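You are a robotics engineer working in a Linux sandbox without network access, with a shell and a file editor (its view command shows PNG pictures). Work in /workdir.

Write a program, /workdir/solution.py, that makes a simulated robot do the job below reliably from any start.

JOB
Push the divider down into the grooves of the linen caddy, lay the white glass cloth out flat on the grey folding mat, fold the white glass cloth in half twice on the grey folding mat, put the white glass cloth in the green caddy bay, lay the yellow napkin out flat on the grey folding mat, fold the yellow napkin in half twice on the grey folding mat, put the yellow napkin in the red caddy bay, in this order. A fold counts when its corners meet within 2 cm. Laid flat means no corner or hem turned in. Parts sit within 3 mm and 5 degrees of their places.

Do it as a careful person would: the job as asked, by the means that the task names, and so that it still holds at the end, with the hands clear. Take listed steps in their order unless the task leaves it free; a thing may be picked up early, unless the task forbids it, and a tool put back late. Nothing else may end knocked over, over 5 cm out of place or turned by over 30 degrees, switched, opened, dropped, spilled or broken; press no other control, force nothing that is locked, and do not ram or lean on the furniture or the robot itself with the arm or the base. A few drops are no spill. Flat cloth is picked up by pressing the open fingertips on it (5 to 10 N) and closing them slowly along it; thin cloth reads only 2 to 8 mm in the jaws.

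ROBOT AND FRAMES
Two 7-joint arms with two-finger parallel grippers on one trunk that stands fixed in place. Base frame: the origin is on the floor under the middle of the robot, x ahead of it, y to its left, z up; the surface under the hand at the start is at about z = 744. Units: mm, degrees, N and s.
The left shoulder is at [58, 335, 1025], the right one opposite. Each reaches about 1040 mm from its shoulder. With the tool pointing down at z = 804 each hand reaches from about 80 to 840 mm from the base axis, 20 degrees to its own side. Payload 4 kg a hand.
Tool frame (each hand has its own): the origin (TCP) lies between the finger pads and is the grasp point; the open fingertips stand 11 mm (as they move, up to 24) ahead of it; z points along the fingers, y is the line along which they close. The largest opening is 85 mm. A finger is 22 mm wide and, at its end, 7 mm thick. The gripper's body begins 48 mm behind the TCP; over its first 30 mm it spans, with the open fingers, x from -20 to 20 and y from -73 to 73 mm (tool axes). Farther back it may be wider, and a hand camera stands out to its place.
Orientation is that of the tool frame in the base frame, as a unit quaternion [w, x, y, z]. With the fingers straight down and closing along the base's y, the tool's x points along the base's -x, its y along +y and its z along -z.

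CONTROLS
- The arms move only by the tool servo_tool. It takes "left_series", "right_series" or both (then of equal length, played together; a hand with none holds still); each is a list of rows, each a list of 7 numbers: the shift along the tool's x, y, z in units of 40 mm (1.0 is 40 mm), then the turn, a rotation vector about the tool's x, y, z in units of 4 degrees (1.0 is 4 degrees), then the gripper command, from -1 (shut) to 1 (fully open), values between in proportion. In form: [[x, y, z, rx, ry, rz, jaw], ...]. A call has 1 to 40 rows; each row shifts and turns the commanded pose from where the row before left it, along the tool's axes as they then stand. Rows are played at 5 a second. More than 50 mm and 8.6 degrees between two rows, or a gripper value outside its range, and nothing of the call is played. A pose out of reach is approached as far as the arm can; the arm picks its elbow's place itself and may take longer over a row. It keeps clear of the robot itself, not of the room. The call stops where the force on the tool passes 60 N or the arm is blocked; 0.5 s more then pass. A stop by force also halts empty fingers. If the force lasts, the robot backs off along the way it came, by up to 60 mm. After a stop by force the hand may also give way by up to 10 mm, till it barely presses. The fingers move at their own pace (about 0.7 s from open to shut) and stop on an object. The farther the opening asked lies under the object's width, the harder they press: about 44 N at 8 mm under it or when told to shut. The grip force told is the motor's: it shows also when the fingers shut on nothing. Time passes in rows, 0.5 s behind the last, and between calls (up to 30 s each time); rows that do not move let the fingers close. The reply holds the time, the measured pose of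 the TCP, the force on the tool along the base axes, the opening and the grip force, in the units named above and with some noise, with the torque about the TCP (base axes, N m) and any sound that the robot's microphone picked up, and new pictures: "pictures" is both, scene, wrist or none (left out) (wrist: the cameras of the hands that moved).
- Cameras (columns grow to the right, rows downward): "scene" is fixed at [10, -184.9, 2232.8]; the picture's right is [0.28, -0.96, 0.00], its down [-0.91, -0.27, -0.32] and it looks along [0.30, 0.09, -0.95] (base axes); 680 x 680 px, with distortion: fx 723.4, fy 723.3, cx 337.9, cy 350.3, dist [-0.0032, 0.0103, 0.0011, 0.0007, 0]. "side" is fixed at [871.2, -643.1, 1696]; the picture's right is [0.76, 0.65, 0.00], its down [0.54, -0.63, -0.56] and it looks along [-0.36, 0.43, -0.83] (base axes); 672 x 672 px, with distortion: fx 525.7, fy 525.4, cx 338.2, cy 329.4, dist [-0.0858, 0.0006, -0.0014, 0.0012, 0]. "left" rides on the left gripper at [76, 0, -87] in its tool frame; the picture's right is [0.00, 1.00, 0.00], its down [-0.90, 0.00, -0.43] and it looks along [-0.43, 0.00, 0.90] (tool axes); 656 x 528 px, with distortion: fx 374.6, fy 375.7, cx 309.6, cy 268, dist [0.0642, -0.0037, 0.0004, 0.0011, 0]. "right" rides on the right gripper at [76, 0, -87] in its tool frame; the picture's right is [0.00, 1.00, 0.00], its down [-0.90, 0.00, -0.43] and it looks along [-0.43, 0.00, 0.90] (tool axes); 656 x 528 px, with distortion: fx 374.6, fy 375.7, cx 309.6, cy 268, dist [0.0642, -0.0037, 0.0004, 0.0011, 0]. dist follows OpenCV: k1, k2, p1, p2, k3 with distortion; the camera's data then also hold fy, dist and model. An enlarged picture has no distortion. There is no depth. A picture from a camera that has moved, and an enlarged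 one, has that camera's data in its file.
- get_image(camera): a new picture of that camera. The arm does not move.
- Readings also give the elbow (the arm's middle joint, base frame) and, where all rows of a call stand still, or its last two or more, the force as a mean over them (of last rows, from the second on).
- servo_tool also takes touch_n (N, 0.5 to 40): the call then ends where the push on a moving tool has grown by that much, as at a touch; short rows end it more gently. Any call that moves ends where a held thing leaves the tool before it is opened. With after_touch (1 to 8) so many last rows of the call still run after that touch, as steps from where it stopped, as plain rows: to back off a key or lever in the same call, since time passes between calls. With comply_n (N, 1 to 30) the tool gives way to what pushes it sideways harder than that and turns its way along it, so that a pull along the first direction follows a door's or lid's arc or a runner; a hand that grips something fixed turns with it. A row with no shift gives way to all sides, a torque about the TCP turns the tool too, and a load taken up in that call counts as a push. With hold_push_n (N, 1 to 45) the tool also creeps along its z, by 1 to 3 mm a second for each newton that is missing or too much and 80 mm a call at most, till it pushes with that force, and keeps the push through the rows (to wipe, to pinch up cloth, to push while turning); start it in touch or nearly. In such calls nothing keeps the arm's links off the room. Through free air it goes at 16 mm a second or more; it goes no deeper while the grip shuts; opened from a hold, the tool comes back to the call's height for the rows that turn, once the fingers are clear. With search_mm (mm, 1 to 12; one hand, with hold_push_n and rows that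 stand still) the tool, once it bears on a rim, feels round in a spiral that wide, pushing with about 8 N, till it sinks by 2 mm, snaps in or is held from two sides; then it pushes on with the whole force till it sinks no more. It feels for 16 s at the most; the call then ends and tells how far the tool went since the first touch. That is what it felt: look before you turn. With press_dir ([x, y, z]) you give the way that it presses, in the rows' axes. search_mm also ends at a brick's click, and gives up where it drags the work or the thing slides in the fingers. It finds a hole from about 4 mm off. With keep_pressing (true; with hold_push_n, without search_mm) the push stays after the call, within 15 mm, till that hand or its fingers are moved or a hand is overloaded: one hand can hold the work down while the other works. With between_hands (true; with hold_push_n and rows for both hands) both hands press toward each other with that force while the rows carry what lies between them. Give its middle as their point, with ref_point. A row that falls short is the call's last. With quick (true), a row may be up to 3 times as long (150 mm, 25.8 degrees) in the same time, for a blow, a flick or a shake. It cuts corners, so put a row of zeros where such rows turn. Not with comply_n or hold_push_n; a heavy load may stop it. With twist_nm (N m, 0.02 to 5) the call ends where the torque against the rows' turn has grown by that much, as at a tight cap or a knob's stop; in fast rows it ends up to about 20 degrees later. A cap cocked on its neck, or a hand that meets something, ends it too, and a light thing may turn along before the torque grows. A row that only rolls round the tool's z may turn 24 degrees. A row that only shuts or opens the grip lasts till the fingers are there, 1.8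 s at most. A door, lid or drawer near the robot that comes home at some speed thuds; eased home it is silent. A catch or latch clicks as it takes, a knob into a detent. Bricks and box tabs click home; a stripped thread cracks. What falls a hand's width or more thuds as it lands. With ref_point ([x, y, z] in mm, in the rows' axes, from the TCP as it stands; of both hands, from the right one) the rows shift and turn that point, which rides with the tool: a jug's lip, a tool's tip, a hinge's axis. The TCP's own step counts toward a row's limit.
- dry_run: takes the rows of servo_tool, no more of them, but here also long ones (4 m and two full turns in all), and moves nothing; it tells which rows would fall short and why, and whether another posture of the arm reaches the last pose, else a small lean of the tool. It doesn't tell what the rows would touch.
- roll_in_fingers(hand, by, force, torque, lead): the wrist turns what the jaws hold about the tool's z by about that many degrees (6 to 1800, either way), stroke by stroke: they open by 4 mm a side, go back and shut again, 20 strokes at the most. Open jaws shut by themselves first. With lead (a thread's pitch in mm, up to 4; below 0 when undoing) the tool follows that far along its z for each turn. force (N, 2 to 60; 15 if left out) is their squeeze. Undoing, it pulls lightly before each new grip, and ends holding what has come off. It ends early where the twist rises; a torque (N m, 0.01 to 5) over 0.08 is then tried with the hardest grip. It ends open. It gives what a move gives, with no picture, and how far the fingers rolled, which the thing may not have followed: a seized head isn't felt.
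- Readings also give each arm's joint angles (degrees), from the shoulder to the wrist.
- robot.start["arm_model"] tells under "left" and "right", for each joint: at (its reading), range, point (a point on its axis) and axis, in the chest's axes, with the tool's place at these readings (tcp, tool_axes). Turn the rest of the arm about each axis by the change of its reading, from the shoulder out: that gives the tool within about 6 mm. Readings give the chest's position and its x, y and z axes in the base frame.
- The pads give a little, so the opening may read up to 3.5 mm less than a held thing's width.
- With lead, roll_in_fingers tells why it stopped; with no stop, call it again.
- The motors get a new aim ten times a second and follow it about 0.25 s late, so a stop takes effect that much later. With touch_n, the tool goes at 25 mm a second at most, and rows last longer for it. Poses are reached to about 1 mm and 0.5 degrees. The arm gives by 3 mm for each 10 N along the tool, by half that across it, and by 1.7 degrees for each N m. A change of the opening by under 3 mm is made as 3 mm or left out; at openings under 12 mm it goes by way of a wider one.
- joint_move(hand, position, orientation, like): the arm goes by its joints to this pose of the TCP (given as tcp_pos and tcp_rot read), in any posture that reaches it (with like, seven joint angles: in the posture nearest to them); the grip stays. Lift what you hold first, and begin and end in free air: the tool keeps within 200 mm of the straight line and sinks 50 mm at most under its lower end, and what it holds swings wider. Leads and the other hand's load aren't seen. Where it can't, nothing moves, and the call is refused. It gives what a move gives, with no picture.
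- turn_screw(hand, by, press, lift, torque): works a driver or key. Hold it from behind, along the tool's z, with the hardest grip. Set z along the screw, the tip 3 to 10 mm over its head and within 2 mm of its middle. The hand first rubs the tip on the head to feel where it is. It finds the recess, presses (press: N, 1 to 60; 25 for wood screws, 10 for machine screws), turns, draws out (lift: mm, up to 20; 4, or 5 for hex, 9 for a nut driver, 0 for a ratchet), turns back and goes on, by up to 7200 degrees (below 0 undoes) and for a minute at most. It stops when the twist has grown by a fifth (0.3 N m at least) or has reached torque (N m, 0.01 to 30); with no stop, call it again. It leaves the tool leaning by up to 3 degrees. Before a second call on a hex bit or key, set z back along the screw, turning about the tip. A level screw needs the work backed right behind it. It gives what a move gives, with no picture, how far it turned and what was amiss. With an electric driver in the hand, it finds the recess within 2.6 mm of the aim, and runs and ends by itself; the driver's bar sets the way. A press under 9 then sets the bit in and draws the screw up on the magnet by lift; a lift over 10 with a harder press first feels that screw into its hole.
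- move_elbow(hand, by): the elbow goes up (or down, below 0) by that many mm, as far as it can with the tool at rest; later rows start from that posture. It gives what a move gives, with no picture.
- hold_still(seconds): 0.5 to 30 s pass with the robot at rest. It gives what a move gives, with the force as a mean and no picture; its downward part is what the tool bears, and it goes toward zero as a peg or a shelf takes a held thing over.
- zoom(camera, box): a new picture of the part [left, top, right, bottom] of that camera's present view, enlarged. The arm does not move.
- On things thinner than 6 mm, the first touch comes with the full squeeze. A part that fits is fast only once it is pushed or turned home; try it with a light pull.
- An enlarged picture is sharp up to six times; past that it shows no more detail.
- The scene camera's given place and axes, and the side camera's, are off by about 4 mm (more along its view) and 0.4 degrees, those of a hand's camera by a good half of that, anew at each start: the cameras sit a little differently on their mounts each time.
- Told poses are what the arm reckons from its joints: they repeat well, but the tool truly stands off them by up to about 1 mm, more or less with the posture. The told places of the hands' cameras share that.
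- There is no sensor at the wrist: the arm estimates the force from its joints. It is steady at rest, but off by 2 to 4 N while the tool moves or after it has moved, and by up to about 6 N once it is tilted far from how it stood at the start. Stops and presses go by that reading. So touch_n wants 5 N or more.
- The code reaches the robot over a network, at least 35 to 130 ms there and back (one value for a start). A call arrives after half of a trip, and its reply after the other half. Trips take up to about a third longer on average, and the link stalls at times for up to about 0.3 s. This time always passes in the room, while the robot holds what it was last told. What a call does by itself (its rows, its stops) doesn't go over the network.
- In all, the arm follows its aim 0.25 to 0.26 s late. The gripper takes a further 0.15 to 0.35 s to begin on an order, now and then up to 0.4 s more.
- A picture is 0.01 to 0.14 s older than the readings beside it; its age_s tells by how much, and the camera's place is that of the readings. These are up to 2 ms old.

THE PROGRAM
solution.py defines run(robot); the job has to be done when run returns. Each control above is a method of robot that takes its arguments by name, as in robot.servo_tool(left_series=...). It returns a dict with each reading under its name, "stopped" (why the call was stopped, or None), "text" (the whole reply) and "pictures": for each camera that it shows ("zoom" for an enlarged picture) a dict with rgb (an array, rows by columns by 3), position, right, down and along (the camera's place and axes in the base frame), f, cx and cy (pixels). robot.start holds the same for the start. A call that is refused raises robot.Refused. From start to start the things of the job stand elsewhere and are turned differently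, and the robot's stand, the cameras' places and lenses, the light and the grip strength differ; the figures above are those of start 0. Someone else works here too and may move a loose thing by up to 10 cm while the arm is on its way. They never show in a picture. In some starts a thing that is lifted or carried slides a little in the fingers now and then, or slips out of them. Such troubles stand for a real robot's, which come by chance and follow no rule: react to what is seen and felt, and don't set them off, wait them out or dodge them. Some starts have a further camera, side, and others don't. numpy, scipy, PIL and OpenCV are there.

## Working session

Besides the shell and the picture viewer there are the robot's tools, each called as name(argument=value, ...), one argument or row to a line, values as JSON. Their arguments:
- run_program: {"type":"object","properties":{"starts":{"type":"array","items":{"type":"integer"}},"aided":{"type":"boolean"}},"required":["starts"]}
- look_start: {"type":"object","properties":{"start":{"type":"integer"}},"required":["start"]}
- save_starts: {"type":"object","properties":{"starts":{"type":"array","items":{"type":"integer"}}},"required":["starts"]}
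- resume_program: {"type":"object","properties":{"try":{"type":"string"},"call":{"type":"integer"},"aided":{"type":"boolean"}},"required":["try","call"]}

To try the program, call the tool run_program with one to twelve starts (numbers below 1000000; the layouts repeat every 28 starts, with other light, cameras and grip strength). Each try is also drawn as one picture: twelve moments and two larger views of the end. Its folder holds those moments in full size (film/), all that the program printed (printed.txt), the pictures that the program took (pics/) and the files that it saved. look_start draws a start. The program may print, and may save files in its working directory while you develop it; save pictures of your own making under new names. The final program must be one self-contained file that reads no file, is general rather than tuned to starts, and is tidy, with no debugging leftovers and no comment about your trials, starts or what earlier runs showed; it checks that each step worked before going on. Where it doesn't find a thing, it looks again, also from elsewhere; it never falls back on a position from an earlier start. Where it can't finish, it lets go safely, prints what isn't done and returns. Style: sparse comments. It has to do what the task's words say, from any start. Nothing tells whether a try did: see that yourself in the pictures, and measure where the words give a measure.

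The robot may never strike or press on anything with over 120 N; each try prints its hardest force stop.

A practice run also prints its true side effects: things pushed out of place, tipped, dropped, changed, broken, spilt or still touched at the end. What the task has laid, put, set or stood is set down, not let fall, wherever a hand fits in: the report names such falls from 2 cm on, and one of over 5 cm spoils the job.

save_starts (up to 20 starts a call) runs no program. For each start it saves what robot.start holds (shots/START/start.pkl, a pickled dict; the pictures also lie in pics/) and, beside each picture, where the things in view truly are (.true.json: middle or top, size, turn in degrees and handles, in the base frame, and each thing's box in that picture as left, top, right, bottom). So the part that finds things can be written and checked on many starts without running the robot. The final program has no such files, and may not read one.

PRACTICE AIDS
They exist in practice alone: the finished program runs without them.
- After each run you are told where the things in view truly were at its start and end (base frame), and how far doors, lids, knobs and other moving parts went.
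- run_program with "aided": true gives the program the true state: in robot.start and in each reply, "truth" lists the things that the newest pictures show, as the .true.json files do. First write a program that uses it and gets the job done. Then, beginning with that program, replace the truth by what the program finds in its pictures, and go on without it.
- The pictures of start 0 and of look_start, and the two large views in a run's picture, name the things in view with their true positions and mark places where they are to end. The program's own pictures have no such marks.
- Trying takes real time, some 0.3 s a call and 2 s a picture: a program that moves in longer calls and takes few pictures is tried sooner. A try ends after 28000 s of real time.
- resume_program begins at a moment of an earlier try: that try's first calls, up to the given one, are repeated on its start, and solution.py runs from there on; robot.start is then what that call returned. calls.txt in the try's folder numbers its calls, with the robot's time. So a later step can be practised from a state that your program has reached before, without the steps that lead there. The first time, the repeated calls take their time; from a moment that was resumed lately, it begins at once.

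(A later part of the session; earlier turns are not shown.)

```bash
cd /workdir; for s in 1 8 13 14 18 9; do echo == $s; cat runs/026_start$s/log.txt | cut -d' ' -f2- | tr -d ','; done
```

```text
== 1
N pinch 35 err 2 0 L [36 69 -17 30 8 83 -78] R [19 33 3 108 -3 40 -159] 
N hang 35 err 1 0 L [27 64 -16 15 7 104 -68] R [29 33 5 77 -3 70 -169] 
N hang 90 err 2 0 L [24 43 -12 59 1 74 -122] R [18 38 -9 68 5 74 -116] 
N hang 140 err 1 0 L [40 36 6 71 -4 65 -174] R [15 46 -18 55 13 81 -70] 
N hang 150 err 1 0 L [54 38 28 72 -18 67 -176] R [15 47 -20 53 14 82 -61] 
N hang 160 err 1 0 L [67 44 55 71 -36 74 -175] R [15 49 -22 50 16 84 -52] 
N hang 170 err 1 1 L [75 58 84 70 -58 88 -176] R [16 50 -24 48 18 85 -43] 
N end 160 err 99 4 L [78 81 109 65 -90 103 -175] R [1 45 -24 77 19 62 -44] 
N end 150 err 1 0 L [78 83 101 57 -92 95 -171] R [-5 45 -20 86 17 52 -51] 
S pinch 150 err 1 0 L [76 82 99 57 -88 102 -168] R [-4 48 -23 81 13 60 -50] 
S pinch 140 err 1 0 L [76 82 98 58 -87 101 -156] R [-4 46 -20 84 10 57 -57] 
S pinch 130 err 1 0 L [75 82 99 59 -88 102 -145] R [-5 44 -18 88 7 54 -63] 
S hang 130 err 2 0 L [86 59 98 88 -59 98 -124] R [11 31 -22 83 4 69 -82] 
S hang 70 err 1 0 L [76 53 84 80 -53 92 -69] R [22 18 -8 102 -4 54 -138] 
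S hang 20 err 0 0 L [60 42 42 68 -27 79 -40] R [86 23 62 106 -24 56 -175] 
S hang 10 err 1 0 L [53 41 28 66 -18 78 -38] R [95 33 79 106 -35 63 -175] 
S hang 0 err 1 0 L [42 40 3 63 -2 77 -39] R [98 46 93 103 -47 75 -176] 
S end 10 err 1 0 L [50 71 6 24 -5 85 -58] R [65 44 72 128 -64 48 -121] 
== 8
N pinch 35 err 2 0 L [36 57 -21 60 10 66 -88] R [25 25 5 126 -4 30 -162] 
N hang 35 err 1 0 L [25 46 -21 56 7 82 -77] R [39 22 10 96 -4 63 -173] 
N hang 90 err 1 0 L [29 31 -10 81 -1 64 -127] R [26 26 -1 89 0 65 -117] 
N hang 140 err 1 0 L [57 27 19 89 -10 58 -175] R [19 32 -13 79 8 70 -73] 
N hang 150 err 1 0 L [75 31 46 89 -24 62 -175] R [18 33 -16 77 9 71 -64] 
N hang 160 err 1 0 L [86 40 67 88 -38 69 -175] R [17 35 -18 76 11 72 -56] 
N hang 170 err 1 0 L [92 54 89 86 -54 83 -175] R [17 36 -20 74 12 72 -48] 
N end 160 err 61 2 L [93 80 104 78 -84 98 -175] R [2 34 -17 103 13 45 -43] 
N end 150 err 1 1 L [92 83 101 73 -88 95 -168] R [0 34 -12 107 11 40 -50] 
S pinch 150 err 2 0 L [91 81 99 75 -84 100 -165] R [0 37 -16 103 6 47 -48] 
S pinch 140 err 1 0 L [90 81 98 76 -83 100 -153] R [-1 36 -14 106 3 45 -53] 
S pinch 130 err 1 0 L [90 80 97 76 -82 99 -142] R [-1 34 -12 108 0 43 -59] 
S hang 130 err 2 0 L [101 62 108 100 -58 101 -123] R [17 19 -17 101 -2 61 -82] 
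S hang 70 err 1 0 L [94 52 94 95 -52 90 -67] R [30 7 -8 116 -4 50 -146] 
S hang 20 err 2 0 L [78 35 52 85 -28 74 -42] R [120 26 92 117 -28 58 -176] 
S hang 10 err 1 0 L [73 34 43 84 -23 72 -38] R [119 37 99 116 -39 67 -176] 
S hang 0 err 10 10 L [72 34 41 83 -22 72 -34] R [119 37 99 116 -39 67 -176] 
S end 10 err 2 0 L [69 61 36 54 -32 74 -49] R [72 29 66 144 -63 30 -124] 
== 13
N pinch 35 err 1 0 L [28 48 -20 79 9 57 -81] R [52 30 23 117 -19 37 -162] 
N hang 35 err 1 0 L [14 38 -22 70 6 77 -68] R [63 31 34 84 -18 70 -171] 
N hang 90 err 1 0 L [18 25 -10 91 -3 60 -116] R [49 33 21 78 -12 71 -117] 
N hang 140 err 1 0 L [36 18 2 101 -2 53 -172] R [40 38 9 67 -6 75 -72] 
N hang 150 err 0 0 L [58 19 29 102 -11 53 -175] R [39 39 6 65 -4 76 -63] 
N hang 160 err 1 0 L [78 26 56 101 -24 58 -174] R [38 40 4 62 -2 77 -54] 
N hang 170 err 1 0 L [88 35 74 100 -36 65 -176] R [38 42 2 60 -1 78 -46] 
N end 160 err 1 0 L [92 58 68 92 -58 62 -172] R [25 36 4 101 -3 43 -39] 
N end 150 err 1 0 L [91 57 66 94 -58 60 -160] R [25 35 6 103 -6 42 -46] 
S pinch 150 err 2 1 L [88 55 65 94 -54 67 -159] R [25 38 3 98 -10 49 -46] 
S pinch 140 err 2 0 L [86 54 63 95 -52 66 -149] R [24 37 4 101 -13 48 -51] 
S pinch 130 err 1 0 L [84 53 61 94 -50 64 -139] R [25 35 7 104 -16 44 -58] 
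S hang 130 err 1 0 L [104 26 85 114 -29 67 -137] R [46 26 7 90 -12 66 -84] 
S hang 70 err 1 0 L [82 22 61 107 -21 64 -83] R [65 16 20 106 -11 53 -150] 
S hang 20 err 5 4 L [69 24 45 99 -18 65 -38] R [113 36 82 105 -38 66 -175] 
S hang 10 err 14 14 L [68 24 44 98 -18 65 -36] R [112 36 82 105 -38 66 -175] 
S hang 0 err 24 24 L [68 24 43 98 -18 65 -32] R [112 36 82 105 -38 66 -175] 
S end 10 err 1 0 L [67 50 34 77 -30 61 -39] R [90 37 69 134 -59 38 -148] 
== 14
N pinch 35 err 2 1 L [31 72 -17 25 8 87 -72] R [24 39 5 95 -5 46 -161] 
N hang 35 err 29 1 L [25 72 -13 1 6 110 -63] R [32 43 7 59 -5 79 -170] 
N hang 90 err 1 0 L [21 46 -6 52 -3 78 -115] R [23 47 -3 49 2 83 -116] 
N hang 140 err 1 0 L [33 38 6 68 -6 66 -166] R [22 58 -11 28 9 94 -67] 
N hang 150 err 1 0 L [38 38 13 68 -9 66 -175] R [23 61 -12 22 10 97 -57] 
N hang 160 err 1 0 L [53 42 40 68 -27 71 -175] R [24 63 -12 17 11 100 -48] 
N hang 170 err 1 0 L [67 62 90 68 -65 93 -167] R [25 67 -12 8 12 105 -37] 
N end 160 err 207 10 L [68 62 90 68 -65 92 -168] R [21 59 -13 31 11 91 -39] 
N end 150 err 1 0 L [72 74 81 59 -74 83 -164] R [5 50 -12 73 11 58 -49] 
S pinch 150 err 1 0 L [69 73 79 58 -70 90 -162] R [6 53 -15 66 7 67 -48] 
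S pinch 140 err 1 0 L [69 73 79 59 -70 90 -152] R [5 52 -13 70 4 64 -56] 
S pinch 130 err 0 0 L [68 73 78 59 -69 89 -141] R [5 50 -11 74 1 61 -63] 
S hang 130 err 2 0 L [77 54 90 86 -54 93 -120] R [21 39 -12 67 0 76 -80] 
S hang 70 err 1 1 L [66 50 76 77 -48 88 -66] R [33 25 3 90 -8 58 -136] 
S hang 20 err 1 1 L [44 41 25 64 -17 78 -40] R [77 31 56 94 -28 62 -175] 
S hang 10 err 1 1 L [37 41 9 62 -6 77 -39] R [86 42 76 92 -42 72 -176] 
S hang 0 err 1 0 L [29 42 -9 60 6 78 -37] R [88 57 96 90 -57 87 -175] 
S end 10 err 1 0 L [42 71 -5 24 5 85 -54] R [70 58 82 116 -70 66 -128] 
== 18
N pinch 35 err 2 1 L [16 58 -17 57 7 70 -63] R [46 48 21 79 -19 58 -167] 
N hang 35 err 2 0 L [8 56 -16 33 7 97 -52] R [48 61 44 24 -38 100 -176] 
N hang 90 err 3 1 L [5 40 -8 65 -2 74 -101] R [37 69 44 2 -43 109 -125] 
N hang 140 err 49 50 L [6 39 -7 67 -3 72 -107] R [37 69 44 2 -43 109 -126] 
N hang 150 err 56 57 L [8 37 -5 69 -4 70 -113] R [36 69 44 1 -43 109 -122] 
N hang 160 err 63 64 L [9 37 -4 70 -4 70 -119] R [36 69 44 1 -43 109 -119] 
N hang 170 err 69 70 L [11 36 -2 72 -5 68 -125] R [36 69 44 1 -43 108 -116] 
N end 160 err 40 7 L [46 43 21 85 -18 48 -172] R [40 59 33 55 -30 73 -38] 
N end 150 err 1 1 L [50 46 25 85 -24 46 -168] R [39 58 34 61 -30 69 -37] 
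S pinch 150 err 1 1 L [49 47 28 84 -25 56 -164] R [37 62 31 51 -33 80 -41] 
S pinch 140 err 1 0 L [47 46 26 84 -22 55 -155] R [37 59 32 57 -35 75 -48] 
S pinch 130 err 0 0 L [44 46 24 82 -20 56 -146] R [38 57 33 62 -37 73 -55] 
S hang 130 err 3 0 L [40 21 29 99 -11 63 -137] R [50 53 35 42 -36 92 -77] 
S hang 70 err 1 0 L [25 26 15 89 -8 66 -78] R [69 44 51 70 -39 75 -130] 
S hang 20 err 1 0 L [20 31 3 80 -2 70 -36] R [86 60 88 69 -62 91 -175] 
S hang 10 err 5 6 L [18 32 -1 78 1 70 -29] R [83 76 116 68 -86 111 -175] 
S hang 0 err 16 16 L [17 32 -4 78 2 70 -27] R [83 76 116 68 -86 111 -175] 
S end 10 err 2 0 L [32 53 -2 64 2 63 -44] R [82 80 101 101 -82 92 -149] 
== 9
N pinch 35 err 1 1 L [16 47 -20 82 9 57 -70] R [61 41 31 97 -27 50 -164] 
N hang 35 err 2 0 L [4 40 -20 66 6 80 -56] R [62 47 38 57 -27 84 -176] 
N hang 90 err 1 0 L [5 27 -9 88 -4 64 -102] R [51 48 26 51 -19 85 -121] 
N hang 140 err 0 0 L [21 18 3 101 -5 53 -155] R [44 57 16 31 -13 94 -76] 
N hang 150 err 1 0 L [25 18 6 101 -4 53 -168] R [43 59 14 26 -12 96 -67] 
N hang 160 err 1 0 L [40 18 21 102 -8 53 -176] R [42 63 13 16 -12 101 -58] 
N hang 170 err 1 0 L [61 22 49 102 -20 56 -175] R [42 68 12 5 -12 107 -51] 
N end 160 err 1 0 L [76 45 49 102 -44 46 -167] R [38 46 15 82 -13 54 -39] 
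N end 150 err 1 0 L [72 43 46 102 -42 44 -156] R [40 45 18 84 -15 53 -48] 
S pinch 150 err 0 0 L [69 43 46 102 -39 52 -155] R [37 48 14 78 -19 61 -47] 
S pinch 140 err 1 0 L [66 42 44 101 -36 52 -146] R [38 46 16 82 -22 59 -54] 
S pinch 130 err 2 0 L [64 42 41 102 -34 50 -137] R [39 45 18 85 -24 56 -61] 
S hang 130 err 1 0 L [71 11 56 116 -11 58 -140] R [55 40 20 66 -21 77 -85] 
S hang 70 err 0 1 L [52 16 42 107 -12 61 -75] R [75 31 37 86 -25 63 -143] 
S hang 20 err 2 0 L [43 21 29 99 -11 63 -31] R [101 64 101 82 -66 95 -174] 
S hang 10 err 4 5 L [42 21 26 98 -10 63 -22] R [96 78 121 80 -83 115 -175] 
S hang 0 err 15 15 L [42 21 26 98 -10 63 -20] R [95 80 124 80 -85 117 -175] 
S end 10 err 1 0 L [52 45 22 86 -19 54 -34] R [95 82 106 116 -80 94 -147] 
```

```bash
cd /workdir; ls; ls dev
```

```text
__pycache__
dev
pics
runs
shots
solution.py
start0
b17.py
base0.py
dbg.py
e1.py
e10.py
e11.py
e12.py
e13.py
e14.py
e15.py
e16.py
e17.py
e18.py
e19.py
e2.py
e20.py
e3.py
e4.py
e5.py
e6.py
e7.py
e8.py
e9.py
k1.py
mont.py
motion.py
pics.py
pm.py
queue.txt
reach.py
truth.py
view.py
```

```bash
cd /workdir; cat dev/motion.py dev/view.py dev/dbg.py
```

```text
import math

import cv2
import numpy as np
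from scipy import ndimage, optimize
from scipy.spatial.transform import Rotation

HANDS = ("left", "right")
SIDE = {"left": 1.0, "right": -1.0}
UP = np.array([0.0, 0.0, 1.0])
TIP = 24.0
SHUT = 0.0


class Trouble(Exception):
    pass


def norm(v):
    return float(np.linalg.norm(v))


def unit(v):
    return np.asarray(v, float) / max(norm(v), 1e-9)


def at(p, z):
    return np.array([p[0], p[1], z], float)


def flat(v):
    return at(v, 0.0)


def heading(v):
    return math.degrees(math.atan2(v[1], v[0]))


def toward(degrees):
    return np.array([math.cos(math.radians(degrees)), math.sin(math.radians(degrees)), 0.0])


def turned(axis, degrees):
    return Rotation.from_rotvec(unit(axis) * math.radians(degrees)).as_matrix()


def upright(yaw):
    """Fingers down; at yaw 180 they close along y with the camera on the far side."""
    return turned(UP, yaw) @ np.diag([-1.0, 1.0, -1.0])


def leaned(frame, way, degrees):
    """The frame with its wrist tipped toward a level direction."""
    return turned(np.cross(UP, way), degrees) @ frame


def split(frame, h):
    """Lean (a rotation vector) and yaw, in the span that this arm's last joint covers."""
    back = -frame[:, 2]
    lean = unit(np.cross(UP, back)) * math.acos(np.clip(back[2], -1, 1))
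    level = Rotation.from_rotvec(-lean).as_matrix() @ frame
    seam = SIDE[h] * 40
    return lean, (heading(-level[:, 0]) - seam) % 360 + seam


def blend(a, b, t, h):
    (lean_a, yaw_a), (lean_b, yaw_b) = split(a, h), split(b, h)
    lean = Rotation.from_rotvec(lean_a + (lean_b - lean_a) * t).as_matrix()
    return lean @ upright(yaw_a + (yaw_b - yaw_a) * t)


def angle_between(a, b):
    return math.degrees(Rotation.from_matrix(a.T @ b).magnitude())


def closing_along(way, near_yaw=180.0):
    return upright((heading(way) - 90 - near_yaw + 90) % 180 - 90 + near_yaw)


class Arms:
    def __init__(self, robot):
        self.robot = robot
        self.now = dict(robot.start)
        self.opening = {h: 85.0 for h in HANDS}
        chest = np.array(robot.start["chest position"], float)
        self.shoulder, self.span, self.hand_length = {}, {}, {}
        for h in HANDS:
            model = robot.start["arm_model"][h]
            points = np.array(model["point"], float)
            self.shoulder[h] = chest + points[1]
            self.span[h] = norm(points[3] - points[1]) + norm(points[5] - points[3])
            self.hand_length[h] = norm(model["tcp"] - points[5])

    def call(self, control, **arguments):
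        reply = getattr(self.robot, control)(**arguments)
        self.now.update(reply)
        return reply

    def place(self, h):
        return np.array(self.now[h + "_tcp_pos"], float)

    def frame(self, h):
        w, x, y, z = self.now[h + "_tcp_rot"]
        return Rotation.from_quat([x, y, z, w]).as_matrix()

    def tip(self, h):
        return self.place(h) + TIP * self.frame(h)[:, 2]

    def width(self, h):
        return self.now[h + "_width"]

    def force(self, h):
        return np.array(self.now[h + "_ft_force"], float)

    def spare_reach(self, h, place, frame):
        wrist = place - self.hand_length[h] * frame[:, 2]
        return self.span[h] - 12 - norm(wrist - self.shoulder[h])

    def rows(self, h, poses):
        p, f = self.place(h), self.frame(h)
        rows = []
        for q, g, opening in poses:
            turn = Rotation.from_matrix(f.T @ g).as_rotvec(degrees=True)
            rows.append([*map(float, f.T @ (q - p) / 40), *map(float, turn / 4), opening / 42.5 - 1])
            p, f = q, g
        return rows

    def follow(self, paths, step=40.0, turn=7.0, **options):
        """Plays lists of (place, frame, opening), equally long for both hands, cut into rows."""
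        last = {h: (self.place(h), self.frame(h)) for h in paths}
        poses = {h: [] for h in paths}
        for i in range(len(next(iter(paths.values())))):
            count = 1
            for h, path in paths.items():
                (p, f), (q, g, _) = last[h], path[i]
                swing = sum(angle_between(blend(f, g, t, h), blend(f, g, t + 0.5, h)) for t in (0, 0.5))
                count = max(count, math.ceil(norm(q - p) / step), math.ceil(swing / turn))
            for h, path in paths.items():
                (p, f), (q, g, opening) = last[h], path[i]
                poses[h] += [(p + (q - p) * k / count, blend(f, g, k / count, h), opening)
                             for k in range(1, count + 1)]
                last[h] = q, g
        total = len(next(iter(poses.values())))
        for i in range(0, total, 40):
            series = {h + "_series": self.rows(h, poses[h][i:i + 40]) for h in poses}
            reply = self.call("servo_tool", **series, **options)
            for h in poses:
                self.opening[h] = poses[h][i:i + 40][-1][2]
            if reply["stopped"]:
                break
        return reply

    def pose(self, h, place=None, frame=None, opening=None):
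        return (self.place(h) if place is None else np.asarray(place, float),
                self.frame(h) if frame is None else frame,
                self.opening[h] if opening is None else float(opening))

    def move(self, goals, **options):
        return self.follow({h: [self.pose(h, *goal)] for h, goal in goals.items()}, **options)

    def shift(self, hands, by, **options):
        return self.move({h: (self.place(h) + by,) for h in hands}, **options)

    def grip(self, hands, opening):
        return self.move({h: (None, None, opening) for h in hands})

    def travel(self, goals, height=870.0):
        """Up, across and down, to (place, frame, opening) of each hand."""
        paths = {}
        for h, goal in goals.items():
            q, g, opening = self.pose(h, *goal)
            p = self.place(h)
            paths[h] = [self.pose(h, at(p, max(p[2], height))),
                        (at(q, max(q[2], height)), g, opening), (q, g, opening)]
        return self.follow(paths)

    def unwind(self):
        for h in HANDS:
            x, y, z, w = Rotation.from_matrix(upright(180)).as_quat()
            self.call("joint_move", hand=h, position=[430.0, SIDE[h] * 330, 1020.0],
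                      orientation=[float(v) for v in (w, x, y, z)], like=[-25, 15, -30, 95, 8, 72, -10])


class View:
    """One picture with its camera model."""

    def __init__(self, picture):
        self.rgb = np.asarray(picture["rgb"])
        self.eye = np.array(picture["position"], float)
        self.axes = np.array([picture["right"], picture["down"], picture["along"]], float)
        self.f = np.array([picture["f"], picture.get("fy", picture["f"])], float)
        self.centre = np.array([picture["cx"], picture["cy"]], float)
        self.dist = np.array(picture.get("dist", [0] * 5), float)

    def pixels(self, points):
        q = (np.asarray(points, float) - self.eye) @ self.axes.T
        depth = np.maximum(q[..., 2], 1e-3)
        x, y = np.clip(q[..., 0] / depth, -1.5, 1.5), np.clip(q[..., 1] / depth, -1.5, 1.5)
        k1, k2, p1, p2, k3 = self.dist
        r = x * x + y * y
        gain = 1 + r * (k1 + r * (k2 + r * k3))
        u = x * gain + 2 * p1 * x * y + p2 * (r + 2 * x * x)
        v = y * gain + 2 * p2 * x * y + p1 * (r + 2 * y * y)
        return np.stack([u, v], -1) * self.f + self.centre

    def rays(self, pixels):
        matrix = np.array([[self.f[0], 0, self.centre[0]], [0, self.f[1], self.centre[1]], [0, 0, 1]])
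        q = cv2.undistortPoints(np.asarray(pixels, float).reshape(-1, 1, 2), matrix, self.dist)[:, 0]
        return np.c_[q, np.ones(len(q))] @ self.axes

    def on_level(self, pixels, z):
        rays = self.rays(pixels)
        return self.eye + rays * ((z - self.eye[2]) / rays[:, 2:])

    def sample(self, image, points, outside=0):
        p = self.pixels(points).astype(np.float32)
        return cv2.remap(image, p[..., 0], p[..., 1], cv2.INTER_LINEAR, borderValue=outside)


def grid(middle, half, z, step=1.0):
    """Points on a level; rows run along x, columns along y."""
    x, y = (middle[i] + np.arange(-half[i], half[i] + step / 2, step) for i in (0, 1))
    return np.stack(np.broadcast_arrays(x[:, None], y[None, :], float(z)), -1)

import os, re, time
T0 = time.time()
def log(*a):
    with open('log.txt', 'a') as f: print('[%d]' % (time.time() - T0), *a, file=f)
def I(v): return np.round(np.array(v, float)).astype(int).tolist()
def startno():
    return int(re.search(r'start(\d+)', os.getcwd()).group(1))
SEEN = {}
def thing(b, name):
    for t in b.now.get('truth', []): SEEN[t['name']] = t
    for n, t in SEEN.items():
        if name in n: return t
def corners(b, name): return np.array(thing(b, name)['own_corners'])
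def state(b, name, tag=''):
    t = thing(b, name); log(tag, I(t['own_corners']), t['top_z'], t['lies_open'], 't', b.now['clock'])
def grips(b): return [(b.width(h), b.now[h + '_finger_force']) for h in HANDS]
def variant():
    import fcntl, json
    with open('/workdir/dev/queue.txt', 'r+') as f:
        fcntl.flock(f, fcntl.LOCK_EX); L = f.read().splitlines(); f.seek(0); f.truncate(); f.write('\n'.join(L[1:]))
    log('VARIANT', L[0]); return eval('dict(' + L[0] + ')')
def resumed(robot):
    if 'arm_model' not in robot.start:
        import pickle; s = pickle.load(open('/workdir/shots/0/start.pkl', 'rb'))
        for k in ('arm_model', 'chest position'): robot.start.setdefault(k, s[k])
    return Arms(robot)
def peek(b, p, half=170, cam='side'):
    import json
    if cam not in b.robot.start['pictures']: cam = 'scene'
    v = View(b.robot.start['pictures'][cam])
    c = v.pixels(np.array(p, float)); r = half * v.f[0] / norm(p - v.eye)
    b.call('zoom', camera=cam, box=[int(max(0, c[0] - r)), int(max(0, c[1] - r)), int(min(670, c[0] + r)), int(min(670, c[1] + r))])
def aim(b, h, target, way, dist=260, down=40):
    # point the wrist camera at target from direction `way` (level, from target to camera)
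    d = -(unit(way) * math.cos(math.radians(down)) + UP * math.sin(math.radians(down)))
    right = unit(np.cross(d, UP)); dn = np.cross(d, right)
    cam = np.array([[0, 1, 0], [-.9, 0, -.43], [-.43, 0, .9]]); cam /= np.linalg.norm(cam, axis=1)[:, None]
    F = np.array([right, dn, d]).T @ cam
    u, _, vt = np.linalg.svd(F); F = u @ vt
    return (np.array(target) - d * dist - F @ np.array([76, 0, -87.]), F, 85)
```

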